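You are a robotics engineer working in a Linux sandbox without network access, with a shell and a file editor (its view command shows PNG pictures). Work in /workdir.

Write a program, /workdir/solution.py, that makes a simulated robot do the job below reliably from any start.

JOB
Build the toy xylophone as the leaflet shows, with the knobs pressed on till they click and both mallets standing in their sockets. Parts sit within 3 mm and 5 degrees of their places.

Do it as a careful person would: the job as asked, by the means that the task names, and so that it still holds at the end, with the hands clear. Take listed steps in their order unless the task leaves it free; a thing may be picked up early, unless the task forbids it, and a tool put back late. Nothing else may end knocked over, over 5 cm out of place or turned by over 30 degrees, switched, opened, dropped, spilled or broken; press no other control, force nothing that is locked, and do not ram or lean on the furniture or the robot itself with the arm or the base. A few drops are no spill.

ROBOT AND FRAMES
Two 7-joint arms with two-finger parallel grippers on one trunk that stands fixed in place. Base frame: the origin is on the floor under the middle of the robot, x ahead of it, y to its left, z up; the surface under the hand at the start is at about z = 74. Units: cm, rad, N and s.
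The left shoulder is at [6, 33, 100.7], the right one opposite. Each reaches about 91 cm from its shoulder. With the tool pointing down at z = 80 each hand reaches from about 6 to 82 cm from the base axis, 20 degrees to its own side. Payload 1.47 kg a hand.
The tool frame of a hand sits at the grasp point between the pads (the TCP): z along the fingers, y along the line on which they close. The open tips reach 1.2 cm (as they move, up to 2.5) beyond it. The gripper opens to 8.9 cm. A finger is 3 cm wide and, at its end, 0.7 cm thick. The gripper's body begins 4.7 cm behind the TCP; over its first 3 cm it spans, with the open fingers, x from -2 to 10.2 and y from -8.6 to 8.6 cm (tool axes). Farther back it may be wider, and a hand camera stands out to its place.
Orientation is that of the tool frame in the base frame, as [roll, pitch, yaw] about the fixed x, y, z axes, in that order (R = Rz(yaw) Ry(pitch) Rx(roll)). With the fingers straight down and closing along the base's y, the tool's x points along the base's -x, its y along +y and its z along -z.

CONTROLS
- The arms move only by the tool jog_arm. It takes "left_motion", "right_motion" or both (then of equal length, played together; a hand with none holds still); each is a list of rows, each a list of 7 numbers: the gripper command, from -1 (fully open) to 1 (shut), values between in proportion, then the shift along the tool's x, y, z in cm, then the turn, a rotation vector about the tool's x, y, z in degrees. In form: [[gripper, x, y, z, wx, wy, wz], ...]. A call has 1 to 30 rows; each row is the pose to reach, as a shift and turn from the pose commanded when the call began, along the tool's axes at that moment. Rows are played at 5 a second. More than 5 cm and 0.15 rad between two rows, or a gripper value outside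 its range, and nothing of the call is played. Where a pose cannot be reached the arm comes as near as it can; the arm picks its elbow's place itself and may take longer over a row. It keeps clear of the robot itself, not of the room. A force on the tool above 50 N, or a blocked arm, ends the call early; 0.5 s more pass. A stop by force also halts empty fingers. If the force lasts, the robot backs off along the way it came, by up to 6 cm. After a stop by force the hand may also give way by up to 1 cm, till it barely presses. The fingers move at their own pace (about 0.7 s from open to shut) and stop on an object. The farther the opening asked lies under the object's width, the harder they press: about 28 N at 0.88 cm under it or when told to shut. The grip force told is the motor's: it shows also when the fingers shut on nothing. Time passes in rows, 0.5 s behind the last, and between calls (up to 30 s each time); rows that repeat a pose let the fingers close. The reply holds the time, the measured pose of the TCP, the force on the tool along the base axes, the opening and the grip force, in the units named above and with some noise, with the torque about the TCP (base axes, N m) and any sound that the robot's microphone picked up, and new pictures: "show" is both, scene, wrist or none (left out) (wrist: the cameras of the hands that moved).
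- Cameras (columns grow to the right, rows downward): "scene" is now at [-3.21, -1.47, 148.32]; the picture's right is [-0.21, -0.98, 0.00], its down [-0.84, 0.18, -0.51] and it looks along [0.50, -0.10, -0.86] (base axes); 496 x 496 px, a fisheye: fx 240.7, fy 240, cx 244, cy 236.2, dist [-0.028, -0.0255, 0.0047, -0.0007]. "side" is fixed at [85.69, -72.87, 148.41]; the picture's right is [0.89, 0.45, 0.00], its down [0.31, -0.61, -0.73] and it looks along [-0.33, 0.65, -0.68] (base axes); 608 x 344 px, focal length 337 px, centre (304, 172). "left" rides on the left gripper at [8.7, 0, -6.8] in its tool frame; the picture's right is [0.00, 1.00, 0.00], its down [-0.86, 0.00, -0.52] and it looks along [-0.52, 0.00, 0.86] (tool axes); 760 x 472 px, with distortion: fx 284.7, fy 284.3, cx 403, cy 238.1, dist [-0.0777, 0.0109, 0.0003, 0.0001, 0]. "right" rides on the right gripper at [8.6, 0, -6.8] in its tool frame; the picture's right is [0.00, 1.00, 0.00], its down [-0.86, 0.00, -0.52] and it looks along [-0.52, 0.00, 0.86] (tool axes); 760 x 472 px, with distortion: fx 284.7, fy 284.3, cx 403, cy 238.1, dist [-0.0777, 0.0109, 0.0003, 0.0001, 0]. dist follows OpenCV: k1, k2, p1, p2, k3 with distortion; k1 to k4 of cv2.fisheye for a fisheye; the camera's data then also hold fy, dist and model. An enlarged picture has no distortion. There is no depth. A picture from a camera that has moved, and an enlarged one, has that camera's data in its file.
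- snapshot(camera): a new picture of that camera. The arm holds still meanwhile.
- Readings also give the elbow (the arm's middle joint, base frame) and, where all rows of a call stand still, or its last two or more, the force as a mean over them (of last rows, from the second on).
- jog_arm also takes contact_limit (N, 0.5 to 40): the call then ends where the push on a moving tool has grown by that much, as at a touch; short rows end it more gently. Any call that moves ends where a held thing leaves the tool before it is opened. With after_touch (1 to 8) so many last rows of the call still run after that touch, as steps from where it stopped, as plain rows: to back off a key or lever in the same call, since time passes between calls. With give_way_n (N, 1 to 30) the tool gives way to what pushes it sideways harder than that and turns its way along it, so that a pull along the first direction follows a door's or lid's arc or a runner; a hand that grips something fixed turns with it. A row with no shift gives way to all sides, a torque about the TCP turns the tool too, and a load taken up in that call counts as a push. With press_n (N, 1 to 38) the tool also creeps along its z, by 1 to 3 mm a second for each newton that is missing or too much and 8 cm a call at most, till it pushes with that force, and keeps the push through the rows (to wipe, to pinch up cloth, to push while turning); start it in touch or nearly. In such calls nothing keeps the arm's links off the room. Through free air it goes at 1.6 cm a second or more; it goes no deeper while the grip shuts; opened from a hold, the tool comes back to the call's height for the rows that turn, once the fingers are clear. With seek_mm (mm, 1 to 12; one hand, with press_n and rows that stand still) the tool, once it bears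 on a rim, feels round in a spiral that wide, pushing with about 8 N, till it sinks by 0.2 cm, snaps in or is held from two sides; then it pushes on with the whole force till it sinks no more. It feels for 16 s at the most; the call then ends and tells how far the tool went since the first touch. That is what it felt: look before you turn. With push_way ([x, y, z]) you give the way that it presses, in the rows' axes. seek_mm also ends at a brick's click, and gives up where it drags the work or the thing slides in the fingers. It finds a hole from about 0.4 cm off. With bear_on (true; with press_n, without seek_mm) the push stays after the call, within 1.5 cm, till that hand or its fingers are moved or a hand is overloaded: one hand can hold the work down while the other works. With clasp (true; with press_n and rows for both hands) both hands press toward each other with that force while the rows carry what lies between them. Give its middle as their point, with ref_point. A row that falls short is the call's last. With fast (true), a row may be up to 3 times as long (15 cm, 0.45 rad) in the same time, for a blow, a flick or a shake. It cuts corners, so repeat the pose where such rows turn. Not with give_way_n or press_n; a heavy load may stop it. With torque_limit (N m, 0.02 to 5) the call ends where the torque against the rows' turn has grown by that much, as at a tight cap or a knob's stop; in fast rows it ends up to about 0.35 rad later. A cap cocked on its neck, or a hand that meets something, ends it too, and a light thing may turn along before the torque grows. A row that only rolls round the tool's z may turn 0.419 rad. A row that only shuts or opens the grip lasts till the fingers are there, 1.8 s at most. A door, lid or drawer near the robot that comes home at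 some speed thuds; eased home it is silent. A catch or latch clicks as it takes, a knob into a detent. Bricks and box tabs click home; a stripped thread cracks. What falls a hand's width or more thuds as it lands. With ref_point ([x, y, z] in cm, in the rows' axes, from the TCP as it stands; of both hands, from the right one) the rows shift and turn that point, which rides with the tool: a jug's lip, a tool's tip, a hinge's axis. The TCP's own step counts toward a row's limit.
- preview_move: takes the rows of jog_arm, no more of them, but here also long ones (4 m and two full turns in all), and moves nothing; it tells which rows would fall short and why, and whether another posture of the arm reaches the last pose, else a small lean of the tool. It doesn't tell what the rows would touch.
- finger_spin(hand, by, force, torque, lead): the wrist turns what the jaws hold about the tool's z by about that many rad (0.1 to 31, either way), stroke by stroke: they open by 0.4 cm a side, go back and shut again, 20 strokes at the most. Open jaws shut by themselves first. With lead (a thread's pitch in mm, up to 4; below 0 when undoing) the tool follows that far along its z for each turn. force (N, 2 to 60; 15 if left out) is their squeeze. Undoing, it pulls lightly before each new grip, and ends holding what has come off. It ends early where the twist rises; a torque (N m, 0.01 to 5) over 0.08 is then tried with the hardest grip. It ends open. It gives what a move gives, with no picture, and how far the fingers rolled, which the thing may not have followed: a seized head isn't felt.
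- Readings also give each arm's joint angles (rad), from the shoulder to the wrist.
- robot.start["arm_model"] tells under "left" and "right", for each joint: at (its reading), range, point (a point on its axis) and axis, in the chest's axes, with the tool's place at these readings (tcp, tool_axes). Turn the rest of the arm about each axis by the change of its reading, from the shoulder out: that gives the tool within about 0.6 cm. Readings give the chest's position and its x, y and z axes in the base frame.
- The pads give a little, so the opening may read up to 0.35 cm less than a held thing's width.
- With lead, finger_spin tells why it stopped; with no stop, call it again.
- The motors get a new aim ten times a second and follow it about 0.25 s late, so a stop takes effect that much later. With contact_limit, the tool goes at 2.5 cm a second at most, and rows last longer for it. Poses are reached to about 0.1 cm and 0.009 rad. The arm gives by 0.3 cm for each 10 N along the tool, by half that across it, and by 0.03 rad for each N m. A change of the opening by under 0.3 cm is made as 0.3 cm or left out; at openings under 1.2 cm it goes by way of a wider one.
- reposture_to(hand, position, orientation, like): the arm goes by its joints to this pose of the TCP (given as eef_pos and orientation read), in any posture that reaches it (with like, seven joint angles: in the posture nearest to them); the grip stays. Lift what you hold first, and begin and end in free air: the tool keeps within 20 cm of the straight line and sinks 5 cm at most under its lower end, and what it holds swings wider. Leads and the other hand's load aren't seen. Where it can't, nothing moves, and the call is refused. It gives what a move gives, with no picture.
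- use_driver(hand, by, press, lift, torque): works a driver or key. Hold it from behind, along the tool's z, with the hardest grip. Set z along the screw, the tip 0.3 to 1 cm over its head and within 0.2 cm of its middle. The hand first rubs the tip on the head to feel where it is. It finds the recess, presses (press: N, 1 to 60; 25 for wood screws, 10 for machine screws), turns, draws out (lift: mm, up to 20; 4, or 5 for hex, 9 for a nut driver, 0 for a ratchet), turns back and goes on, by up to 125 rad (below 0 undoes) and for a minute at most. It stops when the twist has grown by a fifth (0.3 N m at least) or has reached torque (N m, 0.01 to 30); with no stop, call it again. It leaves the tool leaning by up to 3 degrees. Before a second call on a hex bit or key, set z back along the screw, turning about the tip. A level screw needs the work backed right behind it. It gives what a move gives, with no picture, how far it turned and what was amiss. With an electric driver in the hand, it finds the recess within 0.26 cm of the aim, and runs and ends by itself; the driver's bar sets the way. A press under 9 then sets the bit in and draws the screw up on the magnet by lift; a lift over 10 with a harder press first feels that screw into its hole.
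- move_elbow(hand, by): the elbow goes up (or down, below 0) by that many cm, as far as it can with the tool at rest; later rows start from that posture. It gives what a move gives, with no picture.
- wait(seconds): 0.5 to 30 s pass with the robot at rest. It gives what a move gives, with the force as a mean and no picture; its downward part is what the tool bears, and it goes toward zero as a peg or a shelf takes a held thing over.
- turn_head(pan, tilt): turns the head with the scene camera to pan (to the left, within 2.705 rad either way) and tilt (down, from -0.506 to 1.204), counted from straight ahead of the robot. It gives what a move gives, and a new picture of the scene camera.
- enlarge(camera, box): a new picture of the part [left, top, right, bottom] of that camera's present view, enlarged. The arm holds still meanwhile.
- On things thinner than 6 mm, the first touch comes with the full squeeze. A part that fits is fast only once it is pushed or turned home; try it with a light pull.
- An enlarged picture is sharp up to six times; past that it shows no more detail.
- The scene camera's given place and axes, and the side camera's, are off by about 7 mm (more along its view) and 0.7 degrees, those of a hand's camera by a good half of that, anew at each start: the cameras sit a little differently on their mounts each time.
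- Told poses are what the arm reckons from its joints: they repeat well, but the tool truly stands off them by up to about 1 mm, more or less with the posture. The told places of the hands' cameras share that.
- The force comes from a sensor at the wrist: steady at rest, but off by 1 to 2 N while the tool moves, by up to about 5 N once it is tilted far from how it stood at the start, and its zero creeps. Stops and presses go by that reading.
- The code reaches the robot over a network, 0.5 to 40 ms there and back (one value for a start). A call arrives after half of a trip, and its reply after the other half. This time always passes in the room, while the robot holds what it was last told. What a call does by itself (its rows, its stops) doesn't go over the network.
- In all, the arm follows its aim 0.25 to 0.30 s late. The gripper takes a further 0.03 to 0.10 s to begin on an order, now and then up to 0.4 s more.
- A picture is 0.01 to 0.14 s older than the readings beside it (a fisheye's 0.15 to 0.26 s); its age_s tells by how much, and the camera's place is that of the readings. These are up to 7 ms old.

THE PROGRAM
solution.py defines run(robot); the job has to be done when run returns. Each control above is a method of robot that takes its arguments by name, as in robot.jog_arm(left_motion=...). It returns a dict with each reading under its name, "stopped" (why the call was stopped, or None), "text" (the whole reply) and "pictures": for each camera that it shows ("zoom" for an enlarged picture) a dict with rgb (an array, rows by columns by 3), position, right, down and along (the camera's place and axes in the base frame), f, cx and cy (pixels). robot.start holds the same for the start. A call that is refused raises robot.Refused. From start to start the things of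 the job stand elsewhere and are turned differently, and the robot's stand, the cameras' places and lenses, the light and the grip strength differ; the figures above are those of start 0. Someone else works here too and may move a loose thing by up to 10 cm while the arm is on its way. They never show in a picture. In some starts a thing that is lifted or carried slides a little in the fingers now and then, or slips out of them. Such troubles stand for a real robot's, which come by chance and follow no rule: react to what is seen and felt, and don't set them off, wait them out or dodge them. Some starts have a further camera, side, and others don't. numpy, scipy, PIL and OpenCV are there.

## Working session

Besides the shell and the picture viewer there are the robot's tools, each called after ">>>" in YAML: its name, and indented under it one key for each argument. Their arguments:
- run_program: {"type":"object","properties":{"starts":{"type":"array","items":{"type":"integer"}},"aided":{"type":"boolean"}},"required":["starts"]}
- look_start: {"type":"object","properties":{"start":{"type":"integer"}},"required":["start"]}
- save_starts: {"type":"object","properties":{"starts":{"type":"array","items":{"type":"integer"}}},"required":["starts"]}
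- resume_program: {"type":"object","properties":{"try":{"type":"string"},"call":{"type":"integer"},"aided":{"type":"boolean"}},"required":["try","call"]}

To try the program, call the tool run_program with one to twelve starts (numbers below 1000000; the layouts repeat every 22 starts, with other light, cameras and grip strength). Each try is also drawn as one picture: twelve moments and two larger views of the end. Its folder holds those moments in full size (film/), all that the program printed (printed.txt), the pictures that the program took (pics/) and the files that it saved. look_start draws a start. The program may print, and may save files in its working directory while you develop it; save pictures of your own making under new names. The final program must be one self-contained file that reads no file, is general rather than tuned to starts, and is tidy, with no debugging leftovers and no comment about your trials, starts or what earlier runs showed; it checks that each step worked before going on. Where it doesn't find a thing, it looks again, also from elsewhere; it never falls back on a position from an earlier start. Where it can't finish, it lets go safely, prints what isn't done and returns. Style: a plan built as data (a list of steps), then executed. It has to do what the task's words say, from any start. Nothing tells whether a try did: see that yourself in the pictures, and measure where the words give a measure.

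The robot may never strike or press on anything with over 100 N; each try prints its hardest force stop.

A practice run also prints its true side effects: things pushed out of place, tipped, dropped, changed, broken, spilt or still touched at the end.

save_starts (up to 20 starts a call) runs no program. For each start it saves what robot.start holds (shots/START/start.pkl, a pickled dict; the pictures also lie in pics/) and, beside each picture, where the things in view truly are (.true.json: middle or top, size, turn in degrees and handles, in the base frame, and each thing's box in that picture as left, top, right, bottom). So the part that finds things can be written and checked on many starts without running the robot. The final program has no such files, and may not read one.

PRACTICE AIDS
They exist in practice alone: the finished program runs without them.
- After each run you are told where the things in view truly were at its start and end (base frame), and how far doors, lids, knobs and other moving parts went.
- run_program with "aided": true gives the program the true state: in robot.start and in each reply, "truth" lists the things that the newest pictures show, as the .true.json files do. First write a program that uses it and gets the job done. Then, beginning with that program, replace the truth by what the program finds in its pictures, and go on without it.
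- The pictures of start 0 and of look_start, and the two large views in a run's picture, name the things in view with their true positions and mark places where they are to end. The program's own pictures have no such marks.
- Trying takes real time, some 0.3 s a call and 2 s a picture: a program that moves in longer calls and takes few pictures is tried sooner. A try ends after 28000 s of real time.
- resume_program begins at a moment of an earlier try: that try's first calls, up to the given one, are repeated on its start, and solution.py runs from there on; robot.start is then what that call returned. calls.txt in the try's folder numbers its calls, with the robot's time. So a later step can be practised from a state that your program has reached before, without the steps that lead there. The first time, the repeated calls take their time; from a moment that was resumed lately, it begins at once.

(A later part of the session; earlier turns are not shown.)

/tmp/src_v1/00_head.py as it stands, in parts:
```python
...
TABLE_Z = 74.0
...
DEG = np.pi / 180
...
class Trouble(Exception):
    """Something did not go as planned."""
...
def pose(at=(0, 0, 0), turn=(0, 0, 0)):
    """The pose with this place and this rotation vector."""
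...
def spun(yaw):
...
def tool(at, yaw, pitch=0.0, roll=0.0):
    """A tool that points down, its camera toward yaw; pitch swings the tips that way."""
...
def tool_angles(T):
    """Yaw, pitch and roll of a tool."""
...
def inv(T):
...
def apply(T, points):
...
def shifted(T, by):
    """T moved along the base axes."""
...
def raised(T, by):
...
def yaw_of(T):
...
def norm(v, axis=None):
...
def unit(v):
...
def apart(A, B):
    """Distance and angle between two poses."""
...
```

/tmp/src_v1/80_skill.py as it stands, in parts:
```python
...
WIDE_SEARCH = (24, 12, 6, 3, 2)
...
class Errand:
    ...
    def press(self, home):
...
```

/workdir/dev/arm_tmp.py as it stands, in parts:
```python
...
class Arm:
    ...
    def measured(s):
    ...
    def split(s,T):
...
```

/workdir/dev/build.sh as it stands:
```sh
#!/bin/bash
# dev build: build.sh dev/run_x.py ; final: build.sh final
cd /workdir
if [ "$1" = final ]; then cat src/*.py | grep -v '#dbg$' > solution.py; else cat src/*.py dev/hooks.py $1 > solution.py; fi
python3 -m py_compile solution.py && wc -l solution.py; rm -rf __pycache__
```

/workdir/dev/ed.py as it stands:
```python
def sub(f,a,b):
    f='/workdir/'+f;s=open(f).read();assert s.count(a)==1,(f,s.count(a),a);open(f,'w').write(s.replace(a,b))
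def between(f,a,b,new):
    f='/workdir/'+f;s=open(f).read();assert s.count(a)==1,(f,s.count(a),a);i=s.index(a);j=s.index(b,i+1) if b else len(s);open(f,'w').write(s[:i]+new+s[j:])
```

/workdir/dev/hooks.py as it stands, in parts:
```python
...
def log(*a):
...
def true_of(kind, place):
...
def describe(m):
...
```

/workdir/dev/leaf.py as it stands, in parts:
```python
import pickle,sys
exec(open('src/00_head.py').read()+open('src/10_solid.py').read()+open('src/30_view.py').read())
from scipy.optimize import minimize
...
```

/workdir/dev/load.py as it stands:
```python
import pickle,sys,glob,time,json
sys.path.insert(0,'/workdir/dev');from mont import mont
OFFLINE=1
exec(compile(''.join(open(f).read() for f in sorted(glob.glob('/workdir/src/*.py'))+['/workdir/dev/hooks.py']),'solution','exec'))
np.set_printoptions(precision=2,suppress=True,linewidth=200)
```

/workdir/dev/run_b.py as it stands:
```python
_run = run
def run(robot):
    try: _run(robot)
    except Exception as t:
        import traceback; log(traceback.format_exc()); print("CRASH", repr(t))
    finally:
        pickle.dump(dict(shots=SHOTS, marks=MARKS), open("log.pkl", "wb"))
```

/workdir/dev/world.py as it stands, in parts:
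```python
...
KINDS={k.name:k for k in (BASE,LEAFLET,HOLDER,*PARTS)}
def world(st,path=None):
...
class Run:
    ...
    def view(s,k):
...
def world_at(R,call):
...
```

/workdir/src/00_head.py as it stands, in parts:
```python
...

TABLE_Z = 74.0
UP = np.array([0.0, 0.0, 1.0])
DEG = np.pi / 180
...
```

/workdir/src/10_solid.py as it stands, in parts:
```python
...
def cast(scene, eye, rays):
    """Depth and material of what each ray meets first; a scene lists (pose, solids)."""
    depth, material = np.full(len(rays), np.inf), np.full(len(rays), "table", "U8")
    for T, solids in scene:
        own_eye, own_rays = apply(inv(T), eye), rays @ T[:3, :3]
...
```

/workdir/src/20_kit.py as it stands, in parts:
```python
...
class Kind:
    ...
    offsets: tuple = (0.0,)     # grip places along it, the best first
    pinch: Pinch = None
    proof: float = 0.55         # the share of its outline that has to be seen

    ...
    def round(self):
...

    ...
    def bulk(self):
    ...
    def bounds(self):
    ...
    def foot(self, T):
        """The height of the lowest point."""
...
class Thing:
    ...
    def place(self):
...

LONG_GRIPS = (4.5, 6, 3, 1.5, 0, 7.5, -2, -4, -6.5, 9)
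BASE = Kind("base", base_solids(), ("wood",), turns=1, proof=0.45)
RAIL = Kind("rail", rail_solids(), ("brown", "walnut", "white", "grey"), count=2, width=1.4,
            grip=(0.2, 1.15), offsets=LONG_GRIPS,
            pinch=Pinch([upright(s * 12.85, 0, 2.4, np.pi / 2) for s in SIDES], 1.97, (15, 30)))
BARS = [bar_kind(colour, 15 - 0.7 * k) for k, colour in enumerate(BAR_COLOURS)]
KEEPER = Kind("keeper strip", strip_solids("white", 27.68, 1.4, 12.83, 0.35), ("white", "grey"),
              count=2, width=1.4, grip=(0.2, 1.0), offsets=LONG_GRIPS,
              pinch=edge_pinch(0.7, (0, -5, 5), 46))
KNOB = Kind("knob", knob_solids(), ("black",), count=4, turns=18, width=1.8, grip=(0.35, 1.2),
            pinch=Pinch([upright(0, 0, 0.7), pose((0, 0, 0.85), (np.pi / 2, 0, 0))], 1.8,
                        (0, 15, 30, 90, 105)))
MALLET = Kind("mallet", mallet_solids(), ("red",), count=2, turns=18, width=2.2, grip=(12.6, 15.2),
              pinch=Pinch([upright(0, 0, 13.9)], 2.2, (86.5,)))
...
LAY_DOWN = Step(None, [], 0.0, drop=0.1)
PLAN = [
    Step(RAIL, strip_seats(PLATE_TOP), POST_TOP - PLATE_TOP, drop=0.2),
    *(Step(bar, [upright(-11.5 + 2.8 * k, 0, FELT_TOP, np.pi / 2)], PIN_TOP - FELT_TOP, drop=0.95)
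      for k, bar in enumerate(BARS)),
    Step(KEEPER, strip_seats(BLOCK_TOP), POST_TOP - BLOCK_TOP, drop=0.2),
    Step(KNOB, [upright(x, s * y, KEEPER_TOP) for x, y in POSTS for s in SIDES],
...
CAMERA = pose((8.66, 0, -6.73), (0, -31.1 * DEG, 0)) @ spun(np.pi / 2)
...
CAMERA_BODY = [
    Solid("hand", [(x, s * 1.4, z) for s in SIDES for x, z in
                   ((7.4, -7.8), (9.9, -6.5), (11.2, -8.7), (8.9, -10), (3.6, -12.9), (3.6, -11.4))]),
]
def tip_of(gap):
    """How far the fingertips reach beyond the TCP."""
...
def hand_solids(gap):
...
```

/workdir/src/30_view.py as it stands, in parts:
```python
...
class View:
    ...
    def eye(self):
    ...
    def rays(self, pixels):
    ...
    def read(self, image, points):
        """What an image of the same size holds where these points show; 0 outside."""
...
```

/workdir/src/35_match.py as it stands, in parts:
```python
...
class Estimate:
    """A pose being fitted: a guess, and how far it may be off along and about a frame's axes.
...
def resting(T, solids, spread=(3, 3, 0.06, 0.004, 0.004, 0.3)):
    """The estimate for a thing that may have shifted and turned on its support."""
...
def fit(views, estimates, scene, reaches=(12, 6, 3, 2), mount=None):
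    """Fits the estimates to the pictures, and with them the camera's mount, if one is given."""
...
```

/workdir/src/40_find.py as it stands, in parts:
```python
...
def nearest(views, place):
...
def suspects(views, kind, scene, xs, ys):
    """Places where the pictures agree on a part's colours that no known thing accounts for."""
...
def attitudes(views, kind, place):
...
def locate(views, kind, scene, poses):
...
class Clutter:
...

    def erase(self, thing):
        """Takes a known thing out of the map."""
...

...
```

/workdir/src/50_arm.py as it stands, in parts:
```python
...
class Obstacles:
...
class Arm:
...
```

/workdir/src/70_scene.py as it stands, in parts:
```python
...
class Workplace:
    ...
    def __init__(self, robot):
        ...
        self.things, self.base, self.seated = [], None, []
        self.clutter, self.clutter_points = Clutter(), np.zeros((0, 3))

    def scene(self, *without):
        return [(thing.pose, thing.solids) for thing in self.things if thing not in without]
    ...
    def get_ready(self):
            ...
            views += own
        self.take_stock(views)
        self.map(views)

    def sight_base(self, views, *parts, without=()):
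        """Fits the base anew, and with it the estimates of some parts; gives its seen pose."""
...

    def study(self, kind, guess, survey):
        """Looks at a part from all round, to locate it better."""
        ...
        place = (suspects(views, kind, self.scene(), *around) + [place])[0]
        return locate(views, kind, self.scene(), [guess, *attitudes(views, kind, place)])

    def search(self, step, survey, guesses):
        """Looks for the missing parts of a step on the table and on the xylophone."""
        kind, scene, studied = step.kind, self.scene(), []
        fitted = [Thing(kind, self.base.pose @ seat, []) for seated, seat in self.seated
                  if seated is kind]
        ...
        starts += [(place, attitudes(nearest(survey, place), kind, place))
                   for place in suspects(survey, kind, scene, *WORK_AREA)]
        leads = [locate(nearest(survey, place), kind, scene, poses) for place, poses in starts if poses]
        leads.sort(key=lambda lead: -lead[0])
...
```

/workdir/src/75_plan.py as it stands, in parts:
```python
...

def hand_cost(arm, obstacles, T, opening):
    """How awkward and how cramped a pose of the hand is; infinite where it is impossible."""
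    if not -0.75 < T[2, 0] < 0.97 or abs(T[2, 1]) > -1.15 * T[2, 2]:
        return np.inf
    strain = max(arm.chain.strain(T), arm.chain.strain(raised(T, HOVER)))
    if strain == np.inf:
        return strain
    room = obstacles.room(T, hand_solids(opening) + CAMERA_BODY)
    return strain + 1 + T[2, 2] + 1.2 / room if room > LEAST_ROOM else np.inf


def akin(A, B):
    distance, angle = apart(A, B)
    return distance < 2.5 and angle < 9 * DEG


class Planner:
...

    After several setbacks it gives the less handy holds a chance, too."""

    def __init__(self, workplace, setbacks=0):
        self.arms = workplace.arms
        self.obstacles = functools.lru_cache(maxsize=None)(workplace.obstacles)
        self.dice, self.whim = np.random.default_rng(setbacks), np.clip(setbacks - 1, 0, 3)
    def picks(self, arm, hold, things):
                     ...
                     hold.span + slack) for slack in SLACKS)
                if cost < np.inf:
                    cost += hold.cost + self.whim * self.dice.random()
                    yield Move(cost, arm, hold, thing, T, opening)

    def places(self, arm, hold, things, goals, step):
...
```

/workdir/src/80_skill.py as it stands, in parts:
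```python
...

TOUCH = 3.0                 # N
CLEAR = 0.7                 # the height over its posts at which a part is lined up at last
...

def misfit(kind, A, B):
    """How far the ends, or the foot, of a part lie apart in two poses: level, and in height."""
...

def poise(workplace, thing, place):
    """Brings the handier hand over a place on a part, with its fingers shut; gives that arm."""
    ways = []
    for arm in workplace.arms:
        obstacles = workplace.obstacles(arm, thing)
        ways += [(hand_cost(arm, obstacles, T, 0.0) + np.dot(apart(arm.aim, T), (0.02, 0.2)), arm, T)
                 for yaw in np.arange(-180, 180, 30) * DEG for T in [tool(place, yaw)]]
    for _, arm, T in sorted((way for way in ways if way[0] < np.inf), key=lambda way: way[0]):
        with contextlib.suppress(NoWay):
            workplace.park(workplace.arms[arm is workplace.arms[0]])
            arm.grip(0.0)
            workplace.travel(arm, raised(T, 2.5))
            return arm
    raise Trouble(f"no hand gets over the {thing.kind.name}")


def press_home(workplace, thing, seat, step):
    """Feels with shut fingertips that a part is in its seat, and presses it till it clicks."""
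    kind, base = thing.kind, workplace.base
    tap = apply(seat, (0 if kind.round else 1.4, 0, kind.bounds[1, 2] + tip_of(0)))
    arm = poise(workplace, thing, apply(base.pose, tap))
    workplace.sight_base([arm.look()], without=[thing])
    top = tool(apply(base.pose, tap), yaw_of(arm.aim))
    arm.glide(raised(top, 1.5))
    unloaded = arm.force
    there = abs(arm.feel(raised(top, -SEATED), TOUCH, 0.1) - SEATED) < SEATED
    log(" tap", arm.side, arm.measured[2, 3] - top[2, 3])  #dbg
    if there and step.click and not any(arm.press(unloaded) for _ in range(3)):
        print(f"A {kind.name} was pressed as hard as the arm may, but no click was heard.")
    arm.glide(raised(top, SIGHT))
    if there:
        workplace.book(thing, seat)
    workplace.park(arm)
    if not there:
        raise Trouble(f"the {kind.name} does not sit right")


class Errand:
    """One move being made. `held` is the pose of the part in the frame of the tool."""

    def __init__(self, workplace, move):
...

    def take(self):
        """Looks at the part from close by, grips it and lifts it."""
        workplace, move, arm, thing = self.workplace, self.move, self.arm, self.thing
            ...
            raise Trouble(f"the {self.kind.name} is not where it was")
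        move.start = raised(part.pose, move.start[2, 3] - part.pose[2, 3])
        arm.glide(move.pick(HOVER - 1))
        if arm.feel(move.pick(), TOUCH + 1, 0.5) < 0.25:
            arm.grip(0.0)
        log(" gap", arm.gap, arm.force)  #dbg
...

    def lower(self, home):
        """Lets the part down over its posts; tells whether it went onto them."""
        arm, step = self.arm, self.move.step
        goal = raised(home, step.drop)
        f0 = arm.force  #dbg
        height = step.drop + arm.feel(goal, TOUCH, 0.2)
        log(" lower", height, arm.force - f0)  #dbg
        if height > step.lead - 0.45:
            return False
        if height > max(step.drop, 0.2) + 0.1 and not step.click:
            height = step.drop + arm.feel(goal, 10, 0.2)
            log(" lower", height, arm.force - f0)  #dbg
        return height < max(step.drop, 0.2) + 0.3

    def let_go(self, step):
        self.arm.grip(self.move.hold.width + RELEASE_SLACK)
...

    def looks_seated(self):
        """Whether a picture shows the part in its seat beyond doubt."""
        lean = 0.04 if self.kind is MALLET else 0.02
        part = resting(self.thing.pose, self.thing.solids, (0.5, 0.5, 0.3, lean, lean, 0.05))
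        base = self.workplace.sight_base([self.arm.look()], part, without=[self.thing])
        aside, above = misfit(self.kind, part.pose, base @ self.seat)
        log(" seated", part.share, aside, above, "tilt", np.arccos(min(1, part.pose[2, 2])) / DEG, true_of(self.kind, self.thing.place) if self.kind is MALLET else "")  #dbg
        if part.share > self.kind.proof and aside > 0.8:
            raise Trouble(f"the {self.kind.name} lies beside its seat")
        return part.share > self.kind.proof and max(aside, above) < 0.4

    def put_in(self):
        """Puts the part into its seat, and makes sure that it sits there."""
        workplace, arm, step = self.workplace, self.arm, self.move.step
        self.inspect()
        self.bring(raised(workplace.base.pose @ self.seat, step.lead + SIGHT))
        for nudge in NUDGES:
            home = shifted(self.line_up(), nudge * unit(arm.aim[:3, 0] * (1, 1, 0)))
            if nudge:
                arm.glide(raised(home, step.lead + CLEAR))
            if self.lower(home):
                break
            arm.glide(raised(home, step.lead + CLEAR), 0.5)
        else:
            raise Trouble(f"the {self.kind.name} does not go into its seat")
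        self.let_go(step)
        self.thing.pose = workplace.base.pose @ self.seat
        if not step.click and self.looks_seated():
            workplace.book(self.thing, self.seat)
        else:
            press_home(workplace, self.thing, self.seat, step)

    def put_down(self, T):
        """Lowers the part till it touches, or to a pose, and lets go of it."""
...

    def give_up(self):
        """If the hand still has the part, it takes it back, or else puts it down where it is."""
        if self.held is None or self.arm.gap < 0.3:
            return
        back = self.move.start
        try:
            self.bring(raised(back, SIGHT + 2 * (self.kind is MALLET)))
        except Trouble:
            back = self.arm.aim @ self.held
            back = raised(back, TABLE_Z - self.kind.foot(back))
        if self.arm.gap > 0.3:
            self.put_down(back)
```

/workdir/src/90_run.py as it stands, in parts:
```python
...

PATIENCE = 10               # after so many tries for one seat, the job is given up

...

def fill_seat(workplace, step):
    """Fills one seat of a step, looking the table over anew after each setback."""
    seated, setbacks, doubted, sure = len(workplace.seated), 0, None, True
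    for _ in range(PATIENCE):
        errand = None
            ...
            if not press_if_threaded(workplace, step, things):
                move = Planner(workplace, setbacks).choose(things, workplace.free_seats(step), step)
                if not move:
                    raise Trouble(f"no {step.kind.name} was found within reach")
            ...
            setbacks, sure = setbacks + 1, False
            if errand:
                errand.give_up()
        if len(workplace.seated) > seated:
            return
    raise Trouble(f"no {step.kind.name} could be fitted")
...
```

View /workdir/dev/a.png

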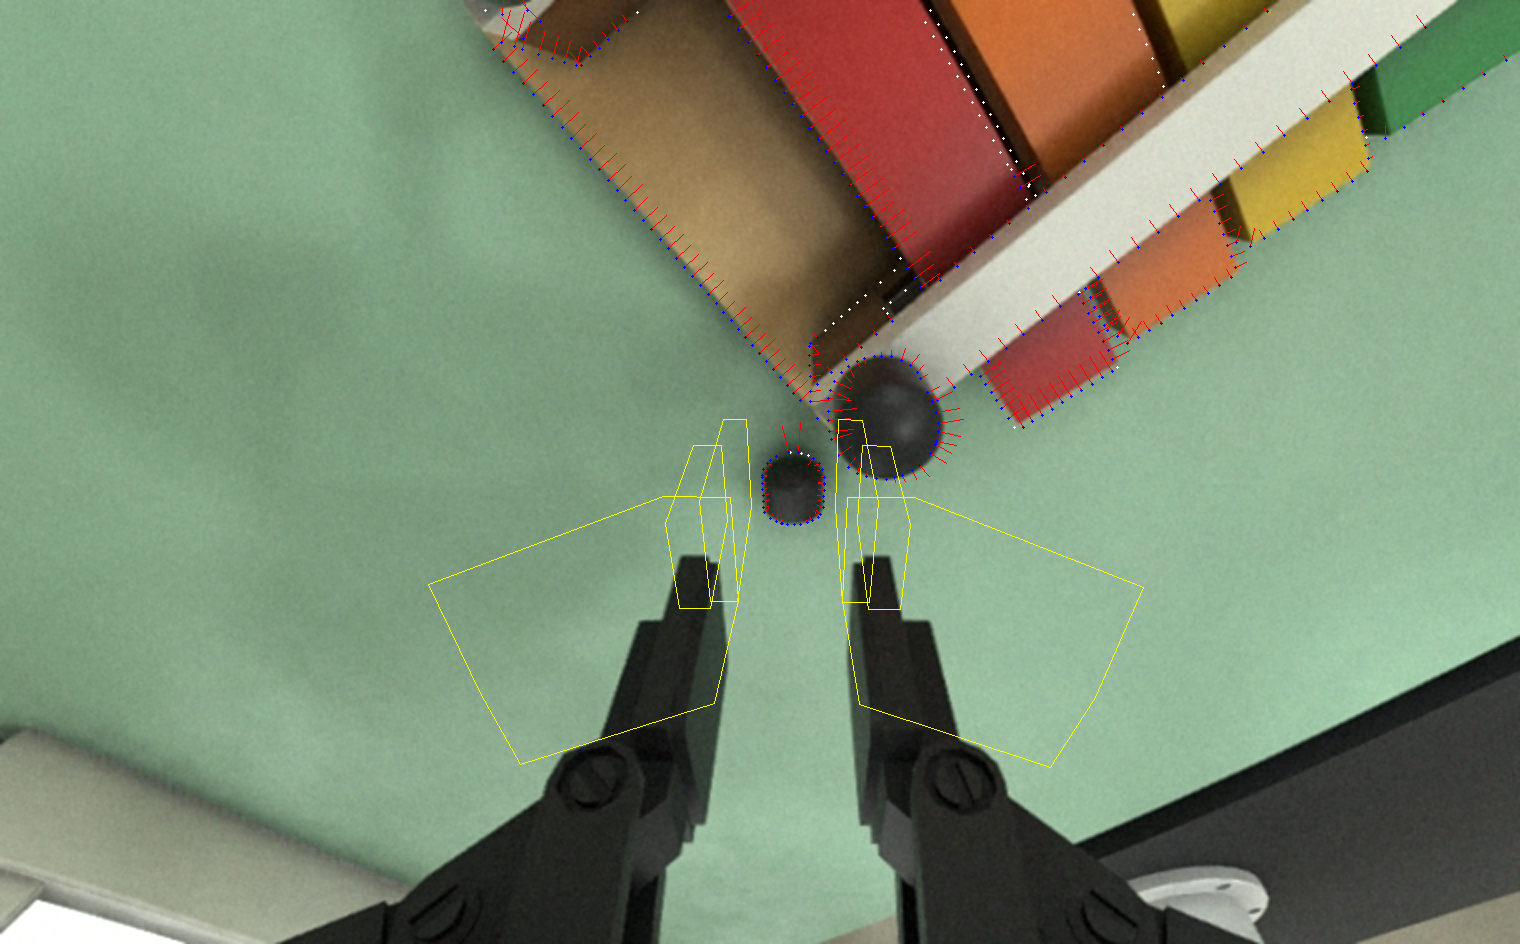

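```bash
cd /workdir && cp -r src /tmp/src_016 && cat > /tmp/e.py <<'E'
exec(open('/workdir/dev/ed.py').read())
# 4: beyond the table
sub('src/00_head.py','TABLE_Z = 74.0\n','TABLE_Z, TABLE_EDGE = 74.0, 19.5\n')
sub('src/10_solid.py','''    depth, material = np.full(len(rays), np.inf), np.full(len(rays), "table", "U8")
''','''    lands = eye[0] + rays[:, 0] * (TABLE_Z - eye[2]) / np.minimum(rays[:, 2], -1e-3)
    material = np.where(lands > TABLE_EDGE, "table", "unknown").astype("U8")
    depth = np.full(len(rays), np.inf)
''')
# 2: foreign things
sub('src/40_find.py','''    def erase(self, thing):''','''    def covers(self, place):
        return self.heights[norm(self.cells - place[:2], 1).argmin()] > place[2] - TABLE_Z

    def erase(self, thing):''')
sub('src/70_scene.py','''        self.clutter, self.clutter_points = Clutter(), np.zeros((0, 3))
''','''        self.clutter, self.clutter_points = Clutter(), np.zeros((0, 3))
        self.foreign = self.clutter
''')
sub('src/70_scene.py','''        self.take_stock(views)
        self.map(views)
''','''        self.take_stock(views)
        self.map(views)
        self.foreign = self.clutter
''')
sub('src/70_scene.py','''    def study(self, kind, guess, survey):''','''    def find(self, views, kind, poses):
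        """Locates a part; where other things stood from the first, it takes more to believe it."""
        merit, T = locate(views, kind, self.scene(), poses)
        return merit - 0.2 * self.foreign.covers(apply(T, kind.bulk.centre)), T

    def study(self, kind, guess, survey):''')
sub('src/70_scene.py','return locate(views, kind, self.scene(), [guess, *attitudes(views, kind, place)])','return self.find(views, kind, [guess, *attitudes(views, kind, place)])')
sub('src/70_scene.py','''        kind, scene, studied = step.kind, self.scene(), []
''','''        kind, studied = step.kind, []
''')
sub('src/70_scene.py','suspects(survey, kind, scene, *WORK_AREA)','suspects(survey, kind, self.scene(), *WORK_AREA)')
sub('src/70_scene.py','leads = [locate(nearest(survey, place), kind, scene, poses) for place, poses in starts if poses]','leads = [self.find(nearest(survey, place), kind, poses) for place, poses in starts if poses]')
# 3: memory of failed moves
sub('src/75_plan.py','''    After several setbacks it gives the less handy holds a chance, too."""

    def __init__(self, workplace, setbacks=0):
        self.arms = workplace.arms
''','''    It shuns the holds of spoilt moves, and after several setbacks it tries less handy ones."""

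    def __init__(self, workplace, setbacks=0, spoilt=()):
        self.arms, self.spoilt = workplace.arms, [move.pick() for move in spoilt]
''')
sub('src/75_plan.py','''                    cost += hold.cost + self.whim * self.dice.random()
''','''                    cost += hold.cost + self.whim * self.dice.random()
                    cost += 3 * sum(akin(T @ hold.before, pick) for pick in self.spoilt)
''')
sub('src/90_run.py','''    seated, setbacks, doubted, sure = len(workplace.seated), 0, None, True
''','''    seated, setbacks, spoilt, doubted, sure = len(workplace.seated), 0, [], None, True
''')
sub('src/90_run.py','''                move = Planner(workplace, setbacks).choose(things, workplace.free_seats(step), step)
''','''                planner = Planner(workplace, setbacks, spoilt)
                move = planner.choose(things, workplace.free_seats(step), step)
''')
sub('src/90_run.py','''            if errand:
                errand.give_up()
''','''            if errand:
                spoilt.append(errand.move)
                errand.give_up()
''')
# taps
sub('src/20_kit.py','''    pinch: Pinch = None
''','''    taps: tuple = (0.0,)        # places along it where the fingertips press it home
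    pinch: Pinch = None
''')
sub('src/20_kit.py','''            grip=(0.2, 1.15), offsets=LONG_GRIPS,
''','''            grip=(0.2, 1.15), offsets=LONG_GRIPS, taps=LONG_TAPS,
''')
sub('src/20_kit.py','''grip=(0.2, 1.0), offsets=LONG_GRIPS,
''','''grip=(0.2, 1.0), offsets=LONG_GRIPS, taps=LONG_TAPS,
''')
sub('src/20_kit.py','''LONG_GRIPS = (4.5, 6, 3, 1.5, 0, 7.5, -2, -4, -6.5, 9)
''','''LONG_GRIPS, LONG_TAPS = (4.5, 6, 3, 1.5, 0, 7.5, -2, -4, -6.5, 9), (-9.8, 9.8)
''')
between('src/80_skill.py','TOUCH = 3.0 ','def misfit','''TOUCH, PUSH = 3.0, 8.0      # N
CLEAR = 0.7                 # the height over its posts at which a part is lined up at last
NUDGES = ((0, 0), (0, 0), (0.15, 0), (-0.15, 0), (0, 0.15), (0, -0.15))
SEATED = 0.5                # a part that sits no higher than this is on its posts


''')
between('src/80_skill.py','def poise(','class Errand','''def poise(workplace, thing, place):
    """Brings a hand, the nearer one if it can, over a place on a part with its fingers shut."""
    for arm in sorted(workplace.arms, key=lambda arm: norm(arm.aim[:3, 3] - place)):
        workplace.park(workplace.arms[arm is workplace.arms[0]])
        obstacles = workplace.obstacles(arm, thing)
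        ways = [(hand_cost(arm, obstacles, T, 0.0) + 0.2 * apart(arm.aim, T)[1], T)
                for yaw in np.arange(-180, 180, 30) * DEG for T in [tool(place, yaw)]]
        for _, T in sorted((way for way in ways if way[0] < np.inf), key=lambda way: way[0]):
            arm.grip(0.0)
            with contextlib.suppress(NoWay):
                workplace.travel(arm, raised(T, SIGHT))
                return arm
    raise Trouble(f"no hand gets over the {thing.kind.name}")


def press_home(workplace, thing, seat, step):
    """Pushes a part down in its seat with shut fingertips, a knob till it clicks."""
    kind, base = thing.kind, workplace.base
    for x in kind.taps:
        spot = apply(seat, (x, 0, kind.bounds[1, 2] + tip_of(0)))
        arm = poise(workplace, thing, apply(base.pose, spot))
        workplace.sight_base([arm.look()], without=[thing])
        top, unloaded = tool(apply(base.pose, spot), yaw_of(arm.aim)), arm.force
        arm.glide(raised(top, min(step.lead + 0.5, SIGHT)))
        for force in (TOUCH, PUSH):
            height = arm.feel(raised(top, -SEATED), force, 0.1) - SEATED
            log(" tap", arm.side, height)  #dbg
            if height < SEATED:
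                break
        there = abs(height) < SEATED
        if there and step.click and not any(arm.press(unloaded) for _ in range(3)):
            print(f"A {kind.name} was pressed as hard as the arm may, but no click was heard.")
        arm.glide(raised(top, SIGHT))
        if not there:
            raise Trouble(f"the {kind.name} does not sit right")
    workplace.book(thing, seat)
    workplace.park(arm)


''')
sub('src/80_skill.py','''        move.start = raised(part.pose, move.start[2, 3] - part.pose[2, 3])
        arm.glide(move.pick(HOVER - 1))
''','''        move.start = raised(part.pose, move.start[2, 3] - part.pose[2, 3])
        self.make_room()
        arm.glide(move.pick(HOVER - 1))
''')
sub('src/80_skill.py','''    def take(self):
''','''    def make_room(self):
        """Next to another thing the fingers come down off centre, and draw the part away from it."""
        move, obstacles = self.move, self.workplace.obstacles(self.arm, self.thing)
        pick, solids = move.pick(), hand_solids(move.opening)
        shifts = [by * unit(pick[:3, 1] * (1, 1, 0)) for by in (0, 0.2, -0.2)]
        move.start = shifted(move.start, max(
            shifts, key=lambda by: min(obstacles.room(shifted(pick, by), solids), 0.5)))

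    def take(self):
''')
between('src/80_skill.py','    def lower(','    def let_go','''    def lower(self, home):
        """Lets the part down over its posts; tells whether it went onto them.

        A knob that rubs on the tapered tip of its post is pushed on."""
        arm, step = self.arm, self.move.step
        for force in (TOUCH, PUSH):
            height = step.drop + arm.feel(raised(home, step.drop), force, 0.2)
            log(" lower", height)  #dbg
            if not (step.click and SEATED < height < step.lead - 0.2):
                break
        return height < max(step.drop + 0.3, SEATED)

''')
between('src/80_skill.py','    def looks_seated(','    def put_down','''    def looks_seated(self):
        """Whether a picture shows the part in its seat beyond doubt."""
        part = resting(self.thing.pose, self.thing.solids, (0.5, 0.5, 0.5, 0.05, 0.05, 0.05))
        base = self.workplace.sight_base([self.arm.look()], part, without=[self.thing])
        aside, above = misfit(self.kind, part.pose, base @ self.seat)
        log(" seated", part.share, aside, above, "tilt", np.arccos(min(1, part.pose[2, 2])) / DEG, true_of(self.kind, self.thing.place) if self.kind is MALLET else "")  #dbg
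        if part.share > self.kind.proof and aside > 0.8:
            raise Trouble(f"the {self.kind.name} lies beside its seat")
        return part.share > self.kind.proof and max(aside, above) < SEATED

    def put_in(self):
        """Puts the part into its seat, and makes sure that it sits there."""
        workplace, arm, step = self.workplace, self.arm, self.move.step
        self.inspect()
        self.bring(raised(workplace.base.pose @ self.seat, step.lead + SIGHT))
        for nudge in NUDGES:
            home = shifted(self.line_up(), apply(spun(yaw_of(arm.aim)), (*nudge, 0)))
            if any(nudge):
                arm.glide(raised(home, step.lead + CLEAR))
            if self.lower(home):
                break
            arm.glide(raised(home, step.lead + CLEAR), 0.5)
        else:
            raise Trouble(f"the {self.kind.name} does not go into its seat")
        self.let_go(step)
        self.thing.pose = workplace.base.pose @ self.seat
        if not step.click and self.looks_seated():
            workplace.book(self.thing, self.seat)
        else:
            press_home(workplace, self.thing, self.seat, step)

''')
between('src/80_skill.py','    def give_up(',None,'''    def give_up(self):
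        """If the hand still has the part, it takes it back, or else puts it down where it is.

        A knob that has left the pads may have lodged behind them, so it is taken back, too."""
        if self.held is None or (self.arm.gap < 0.3 and self.kind is not KNOB):
            return
        back = self.move.start
        try:
            self.bring(raised(back, SIGHT + 2 * (self.kind is MALLET)))
        except Trouble:
            back = self.arm.aim @ self.held
            back = raised(back, TABLE_Z - self.kind.foot(back))
        if self.arm.gap > 0.3:
            self.put_down(back)
        else:
            self.let_go(LAY_DOWN)


''')
E
python3 /tmp/e.py && dev/build.sh dev/run_b.py && cat dev/run_drop.py dev/run_press.py
```

```text
2054 solution.py
DROP = {"rail": 0.35, "bar": 0.12, "keeper": 0.3, "knob": 0.25, "mallet": 0.4}
_travel = Workplace.travel
def travel(self, arm, goal, held=None, load=()):
    if held is not None and not getattr(self, "calm", 0) > NOW[0] and RNG.random() < next(p for k, p in DROP.items() if k in held.kind.name):
        solids = hand_solids(max(arm.gap, arm.opening)) + CAMERA_BODY + list(load)
        rows, _ = self.obstacles(arm, held).route(arm.chain, arm.joints, arm.aim, goal, solids)
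        if rows:
            k = int(RNG.random() * len(rows) * 0.9) + 1
            log("DROP", held.kind.name, k, len(rows), rows[k - 1][:3, 3])
            arm.play(rows[:k]); arm.opening = arm.gap + 1.0; arm.play((rows[k:] + rows[-1:] * 2)[:2]); arm.play([arm.aim] * 2); arm.grip(0.0)
            self.calm = NOW[0] + 260
            raise Trouble("dropped on purpose")
    _travel(self, arm, goal, held, load)
Workplace.travel = travel
_run = run
def run(robot):
    global RNG
    RNG = np.random.default_rng(int(robot.start["pictures"]["left"]["rgb"].sum()))
    try: _run(robot)
    except Exception as t:
        import traceback; log(traceback.format_exc()); print("CRASH", repr(t))
    finally:
        pickle.dump(dict(shots=SHOTS, marks=MARKS), open("log.pkl", "wb"))
def run(robot):
    arms=[Arm(robot,s) for s in ("left","right")]
    arm=min(arms,key=lambda a:a.measured[2,3]); arm.opening=0.0
    top=arm.aim
    arm.glide(raised(top,1.5)); arm.play([arm.aim]*3); f0=arm.force
    log("tap",arm.feel(raised(top,-0.5),TOUCH,0.1), arm.measured[:3,3])
    arm.press(f0)
    arm.glide(raised(top,1.5)); log("clicks",arm.clicks)
    log("tap",arm.feel(raised(top,-0.5),TOUCH,0.1), arm.measured[:3,3])
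    arm.glide(raised(top,3))
    print(open("log.txt").read())
```

```bash
cd /workdir && cat > /tmp/e.py <<'E'
exec(open('/workdir/dev/ed.py').read())
sub('src/80_skill.py','def poise(workplace, thing, place):','def poise(workplace, thing, place, height):')
sub('src/80_skill.py','workplace.travel(arm, raised(T, SIGHT))','workplace.travel(arm, raised(T, height))')
sub('src/80_skill.py','arm = poise(workplace, thing, apply(base.pose, spot))','arm = poise(workplace, thing, apply(base.pose, spot), step.lead + 1.5)')
sub('src/80_skill.py','arm.glide(raised(top, min(step.lead + 0.5, SIGHT)))','arm.glide(raised(top, step.lead + 0.5))')
sub('src/80_skill.py','''        arm.glide(raised(top, SIGHT))
        if not there''','''        arm.glide(raised(top, step.lead + 2))
        if not there''')
E
python3 /tmp/e.py; cat > /tmp/a.py <<'E'
exec(open('/workdir/dev/world.py').read())
import re
R=Run('016_start33');w=world_at(R,536);step=PLAN[-2];sp=[]
for k in range(5):
    t=time.time();m=Planner(w,k+2,sp).choose([t for t in w.things if t.kind is KNOB],w.free_seats(step),step)
    e=Errand(w,m);a=m.start.copy();ob=w.obstacles(m.arm,m.thing);r0=ob.room(m.pick(),hand_solids(m.opening));e.make_room()
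    print(describe(m),tool_angles(m.pick())/DEG,m.pick()[:3,3],m.opening,round(r0,2),round(ob.room(m.pick(),hand_solids(m.opening)),2),round(time.time()-t));sp.append(m)
R=Run('016_start30')
for l in open(R.path+'/log.txt'):
    if ']  held' in l and float(l.split()[2])<0.68:
        k=int(re.search(r'\|s(\d+)',l).group(1));f=R.shots[k]['fits'];v=R.view(k)
        e=[Estimate(x['guess'],x['spread'][:6],R.solids(x),x['frame']) for x in f];fit([v],e,[],WIDE_SEARCH)
        print(k,f[0]['name'],round(f[0]['share'],2),'->',round(e[0].share,2),e[0].expected,e[0].change[:3],e[0].doubt[:3])
for s in (26,27,30,35,37,42):
    R=Run(f'016_start{s}');out=[]
    for l in open(R.path+'/log.txt'):
        if ']  seated' in l:
            k=int(re.search(r'\|s(\d+)',l).group(1));f=R.shots[k]['fits'];v=R.view(k);kind=KINDS[f[0]['name']]
            p=resting(f[0]['guess'],R.solids(f[0]),(.5,.5,.5,.05,.05,.05));b=Estimate(f[1]['guess'],f[1]['spread'][:6],R.solids(f[1]),f[1]['frame'])
            fit([v],[p,b],[],WIDE_SEARCH)
            a,h=misfit(kind,p.pose,b.pose@inv(f[1]['guess'])@f[0]['guess']);out.append(f"{kind.name[:2]} {a:.2f}/{h:.2f}")
    print(s,*out)
E
python3 /tmp/a.py
```

```text
knob l c8 p90 o-2 r-63 46,27 LAY >70,24 [-44.41   0.    -0.  ] [46.43 26.45 76.89] 2.6 0.24 0.24 11
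knob l c11 p90 o-2 r-63 46,27 LAY >70,24 [-44.41   0.    -0.  ] [46.43 26.45 76.89] 2.6 0.24 0.24 11
knob l c15 p90 o-2 r-63 46,27 LAY >70,24 [-44.41   0.    -0.  ] [46.43 26.45 76.89] 2.6 0.24 0.24 11
knob l c19 p90 o-2 r-63 46,27 LAY >70,24 [-44.41   0.    -0.  ] [46.43 26.45 76.89] 2.6 0.24 0.24 12
knob l c21 p90 o-2 r-63 46,27 LAY >70,24 [-44.41   0.    -0.  ] [46.43 26.45 76.89] 2.6 0.24 0.24 11
22 rail 0.63 -> 0.62 258 [-0.03  0.01 -0.04] [0.02 0.01 0.1 ]
27 red bar 0.34 -> 0.34 199 [ 0.19  0.01 -0.06] [0.04 0.01 0.09]
104 knob 0.45 -> 0.77 15 [-0.08  0.02  0.01] [0.12 0.03 0.14]
121 knob 0.45 -> 0.77 15 [-0.01  0.01 -0.01] [0.12 0.03 0.14]
150 knob 0.46 -> 0.78 15 [-0.    0.02 -0.01] [0.12 0.03 0.14]
167 knob 0.46 -> 0.78 15 [-0.04  0.02 -0.  ] [0.12 0.03 0.14]
26 ra 0.05/0.19 ra 0.04/0.06 re 0.11/0.12 or 0.04/0.05 ye 0.03/0.08 gr 0.07/0.02 te 0.04/0.11 bl 0.11/0.09 pu 0.12/0.10 pi 0.03/0.10 ke 0.06/0.02 ke 0.03/0.17 ma 0.14/0.26 ma 0.12/0.30
27 ra 0.05/0.28 ra 0.09/0.30 re 0.10/0.09 or 0.14/0.17 ye 0.08/0.04 gr 0.07/0.01 te 0.10/0.12 bl 0.06/0.03 pu 0.08/0.08 pi 0.05/0.06 ke 0.08/0.07 ke 0.14/0.11 ma 0.14/0.23 ma 0.14/0.24
30 ra 0.05/0.24 ra 0.04/0.06 re 0.07/0.11 or 0.08/0.10 ye 0.01/0.37 gr 0.08/0.26 te 0.07/0.03 bl 0.05/0.07 pu 0.06/0.16 pi 0.03/0.11 ke 0.02/0.05 ke 0.10/0.24 ma 0.08/0.31 ma 0.16/0.17
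35 ra 0.06/0.21 ra 0.08/0.20 re 0.13/0.05 or 0.03/0.20 ye 0.12/0.15 gr 0.07/0.04 te 0.06/0.03 bl 0.05/0.08 pu 0.09/0.07 pi 0.08/0.12 ke 0.19/0.88 ke 0.04/0.17 ma 0.22/0.30 ma 0.16/0.28
37 ra 0.05/0.22 ra 0.05/0.16 re 0.06/0.11 or 0.02/0.07 ye 0.11/0.11 gr 0.03/0.04 te 0.06/0.03 bl 0.05/0.04 pu 0.05/0.04 pi 0.02/0.07 ke 0.02/0.13 ke 0.11/0.11 ma 0.15/0.03 ma 0.16/0.04
42 ra 0.04/0.21 ra 0.07/0.23 re 0.16/0.04 or 0.07/0.13 ye 0.06/0.03 gr 0.08/0.03 te 0.04/0.08 bl 0.05/0.04 pu 0.12/0.16 pi 0.08/0.11 ke 0.10/0.18 ke 0.07/0.17 ma 0.20/0.38 ma 0.20/0.32
```

```bash
cd /workdir && cat > dev/run_t.py <<'E'
def run(robot):
    arms=[Arm(robot,s) for s in ("left","right")]
    arm=arms[0]; arm.opening=2.6
    top=arm.aim; arm.play([arm.aim]*3)
    f0,t0=arm.force,np.array(arm.reply["left_wrist_torque"])
    log("top",top[:3,3],f0,t0)
    short=arm.feel(raised(top,-5),4,0.5)
    log("short",short,arm.measured[:3,3],arm.reply["stopped"])
    at=arm.measured
    arm.play([raised(at,-0.3)]*2);arm.play([raised(at,-0.6)]*4)
    log("push",arm.measured[:3,3],arm.force-f0,np.array(arm.reply["left_wrist_torque"])-t0)
    arm.look()
    arm.glide(top)
    print(open("log.txt").read())
E
dev/build.sh dev/run_t.py
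```

```text
2061 solution.py
```

>>> resume_program:
  try: "016_start33"
  call: 540

```text
start 33: the program ran to its end; ended at 1121 s after 6 calls; force stops 0; side effects: none; picture: runs/017_start33/film.png
truly, at the start (base frame, cm): xylophone base middle [51.2, 7.3, 77.2], turned -96.0 degrees; brown rail middle [69.0, 23.5, 75.5], turned -90.0 degrees; brown rail middle [70.8, -8.6, 75.5], turned -95.0 degrees; red bar middle [51.1, 34.1, 74.5], turned -85.0 degrees; orange bar middle [50.7, -25.6, 74.5], turned -97.0 degrees; yellow bar middle [46.1, 49.7, 74.5], turned 154.0 degrees; green bar middle [48.8, 27.5, 74.5], turned -88.0 degrees; teal bar middle [50.2, -31.6, 74.5], turned 100.0 degrees; blue bar middle [61.6, -18.8, 74.5], turned 90.0 degrees; purple bar middle [68.3, 46.7, 74.5], turned 6.0 degrees; pink bar middle [65.5, -26.9, 74.5], turned 108.0 degrees; white keeper strip middle [74.9, 21.0, 74.5], turned -88.0 degrees; white keeper strip middle [75.9, -11.2, 74.5], turned 88.0 degrees; mallet middle [74.3, -30.2, 82.0], turned 88.0 degrees; mallet middle [79.9, -30.3, 82.0], turned 88.0 degrees; black knob middle [64.3, 19.2, 74.8], turned 40.0 degrees
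truly, at the end (base frame, cm): xylophone base middle [51.2, 7.3, 77.2], turned -96.0 degrees; brown rail middle [54.8, 8.7, 77.1], turned -100.0 degrees; brown rail middle [47.9, 9.4, 77.1], turned -92.0 degrees; red bar middle [52.4, 18.7, 77.4], turned -96.0 degrees; orange bar middle [52.1, 15.9, 77.4], turned -96.0 degrees; yellow bar middle [51.8, 13.2, 77.4], turned 84.0 degrees; green bar middle [51.4, 10.4, 77.4], turned -96.0 degrees; teal bar middle [51.2, 7.6, 77.4], turned 84.0 degrees; blue bar middle [50.9, 4.8, 77.4], turned 84.0 degrees; purple bar middle [50.6, 2.0, 77.4], turned -96.0 degrees; pink bar middle [50.3, -0.8, 77.4], turned 84.0 degrees; white keeper strip middle [54.8, 8.7, 79.0], turned 80.0 degrees; white keeper strip middle [47.9, 9.4, 79.0], turned -92.0 degrees; mallet middle [74.3, -30.2, 82.0], turned 88.0 degrees; mallet middle [79.9, -30.3, 82.0], turned 88.0 degrees; black knob middle [57.0, 21.3, 80.4], turned -73.0 degrees
[1113|c3|s-1] top [46.51 26.3  81.88] [0.3 0.  0.2] [0.01 0.03 0.04]
[1116|c4|s-1] short 1.2 [46.5  26.33 78.08] stopped in row 10 (left hand): the force on the tool changed by as much as was asked; the commanded pose now lies on the row's line, as far along as the tool got
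[1118|c6|s-1] push [46.55 26.37 78.04] [-5.8  2.4 13.7] [-0.25  0.19 -0.11]
```

```bash
cd /workdir && cat > /tmp/e.py <<'E'
exec(open('/workdir/dev/ed.py').read())
between('src/80_skill.py','    def make_room(','    def take(','')
sub('src/80_skill.py','        self.make_room()\n','')
sub('src/75_plan.py','''                if cost < np.inf:
                    cost += hold.cost + self.whim * self.dice.random()
                    cost += 3 * sum(akin(T @ hold.before, pick) for pick in self.spoilt)
''','''                if cost < np.inf and not any(akin(T @ hold.before, U) for U in self.spoilt):
                    cost += hold.cost + self.whim * self.dice.random()
''')
sub('src/90_run.py','''                planner = Planner(workplace, setbacks, spoilt)
                move = planner.choose(things, workplace.free_seats(step), step)
                if not move:
                    raise Trouble(f"no {step.kind.name} was found within reach")
''','''                move = next_move(workplace, step, things, setbacks, spoilt)
''')
sub('src/90_run.py','''def fill_seat(''','''def next_move(workplace, step, things, setbacks, spoilt):
    """The best move for one of the things; a spoilt one is made again only if there is no other."""
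    for shunned in [spoilt] + [[]] * bool(spoilt):
        if move := Planner(workplace, setbacks, shunned).choose(
                things, workplace.free_seats(step), step):
            return move
    raise Trouble(f"no {step.kind.name} was found within reach")


def fill_seat(''')
between('src/75_plan.py','def hand_cost(','def akin','''def hand_cost(arm, obstacles, T, opening):
    """How awkward and how cramped a pose of the hand is; infinite where it is impossible.

    It costs extra if the camera would not see the fingertips against the table."""
    if not -0.75 < T[2, 0] < 0.97 or abs(T[2, 1]) > -1.15 * T[2, 2]:
        return np.inf
    strain = max(arm.chain.strain(T), arm.chain.strain(raised(T, HOVER)))
    if strain == np.inf:
        return strain
    room = obstacles.room(T, hand_solids(opening) + CAMERA_BODY)
    backdrop = apply(T, -1.6 * CAMERA[:3, 3])
    cost = strain + 1 + T[2, 2] + (backdrop[0] < TABLE_EDGE + 1)
    return cost + 1.2 / room if room > LEAST_ROOM else np.inf


''')
E
python3 /tmp/e.py; cat > /tmp/a.py <<'E'
exec(open('/workdir/dev/world.py').read())
import re
R=Run('016_start33');w=world_at(R,536);step=PLAN[-2];sp=[]
for k in range(4):
    t=time.time();m=next_move(w,step,[t for t in w.things if t.kind is KNOB],k+2,sp)
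    ob=w.obstacles(m.arm,m.thing);r0=ob.room(m.pick(),hand_solids(m.opening))
    print(describe(m),tool_angles(m.pick())/DEG,m.pick()[:3,3],m.opening,round(r0,2),'lean',np.arccos(m.goal[2,2])/DEG,round(time.time()-t));sp.append(m)
R=Run('016_start30')
for l in open(R.path+'/log.txt'):
    if 'MOVE knob' in l: print(l.strip())
for k in (104,121,150,167): print(R.shots[k]['aim'][:3,3],tool_angles(R.shots[k]['aim'])/DEG)
c=[c for c in R.d['marks'] if c<R.shots[104]['call']][-1]
w=world_at(R,c);m=next_move(w,step,[t for t in w.things if t.kind is KNOB],0,[]);print(describe(m),tool_angles(m.place)/DEG)
E
python3 /tmp/a.py
```

```text
knob l c8 p90 o-2 r-63 46,27 LAY >70,24 [-44.41   0.    -0.  ] [46.43 26.45 76.89] 2.6 0.24 lean 30.000000000000004 12
knob l c3 p75 o-2 r-180 46,27 LAY >50,29 [-44.41  15.    -0.  ] [45.63 27.23 76.82] 3.2 0.57 lean 90.0 8
knob l c4 p-90 o2 r-146 46,27 LAY >50,31 [135.59  -0.     0.  ] [46.   26.87 76.59] 3.2 0.63 lean 90.0 7
knob l c4 p-75 o2 r-180 46,27 LAY >50,31 [135.59 -15.     0.  ] [45.63 27.23 76.82] 3.2 0.57 lean 90.0 8
[607|c308|s91] MOVE knob l c2 p0 o0 68,8 >56,3
[653|c336|s96] MOVE knob l c2 p0 o0 63,14 >57,-2
[699|c364|s101] MOVE knob l c3 p0 o0 50,37 >31,4
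[800|c411|s118] MOVE knob l c3 p0 o0 50,37 >31,4
[899|c457|s135] MOVE knob l c3 p10 o-0 50,37 >31,4
[970|c506|s146] MOVE knob l c5 p50 o-1 91,33 LAY >50,12
[1004|c519|s147] MOVE knob l c2 p0 o0 50,12 >31,-5
[1108|c566|s164] MOVE knob l c2 p0 o0 50,12 >31,-5
[1216|c613|s181] MOVE knob r c3 p10 o-0 50,12 >31,-5
[30.9   3.98 86.45] [2.71 0.03 0.  ]
[30.93  4.35 86.49] [2.07 0.05 0.  ]
[31.23 -4.63 86.47] [ 2.81  0.03 -0.  ]
[31.22 -4.67 86.46] [ 2.78  0.03 -0.  ]
knob l c3 p0 o0 50,37 >31,4 [-117.31    0.     -0.  ]
```

```bash
cd /workdir && sed -i 's/^PATIENCE = 10 /PATIENCE = 15 /' src/90_run.py && dev/build.sh dev/run_b.py && timeout 550 python3 dev/tplan.py 0 9 16 2>&1 | cut -c1-250 | tail -12
```

```text
2054 solution.py
0 13s yell l c8 p39 o-1 r-13 k-12 s0.7 >65,12 7s
9 19s teal r c8 p20 o-3 r-11 k-12 >40,-24 6s | purp l c7 p20 o-4 | keep r c13 p40 o-2 k48 s0.7 >65,6 6s
16 12s teal r c10 p40 o-5 k12 >40,0 | pink r c13 p29 o3 r12 k24 >35,-18 | knob l c7 p30 o-0
```

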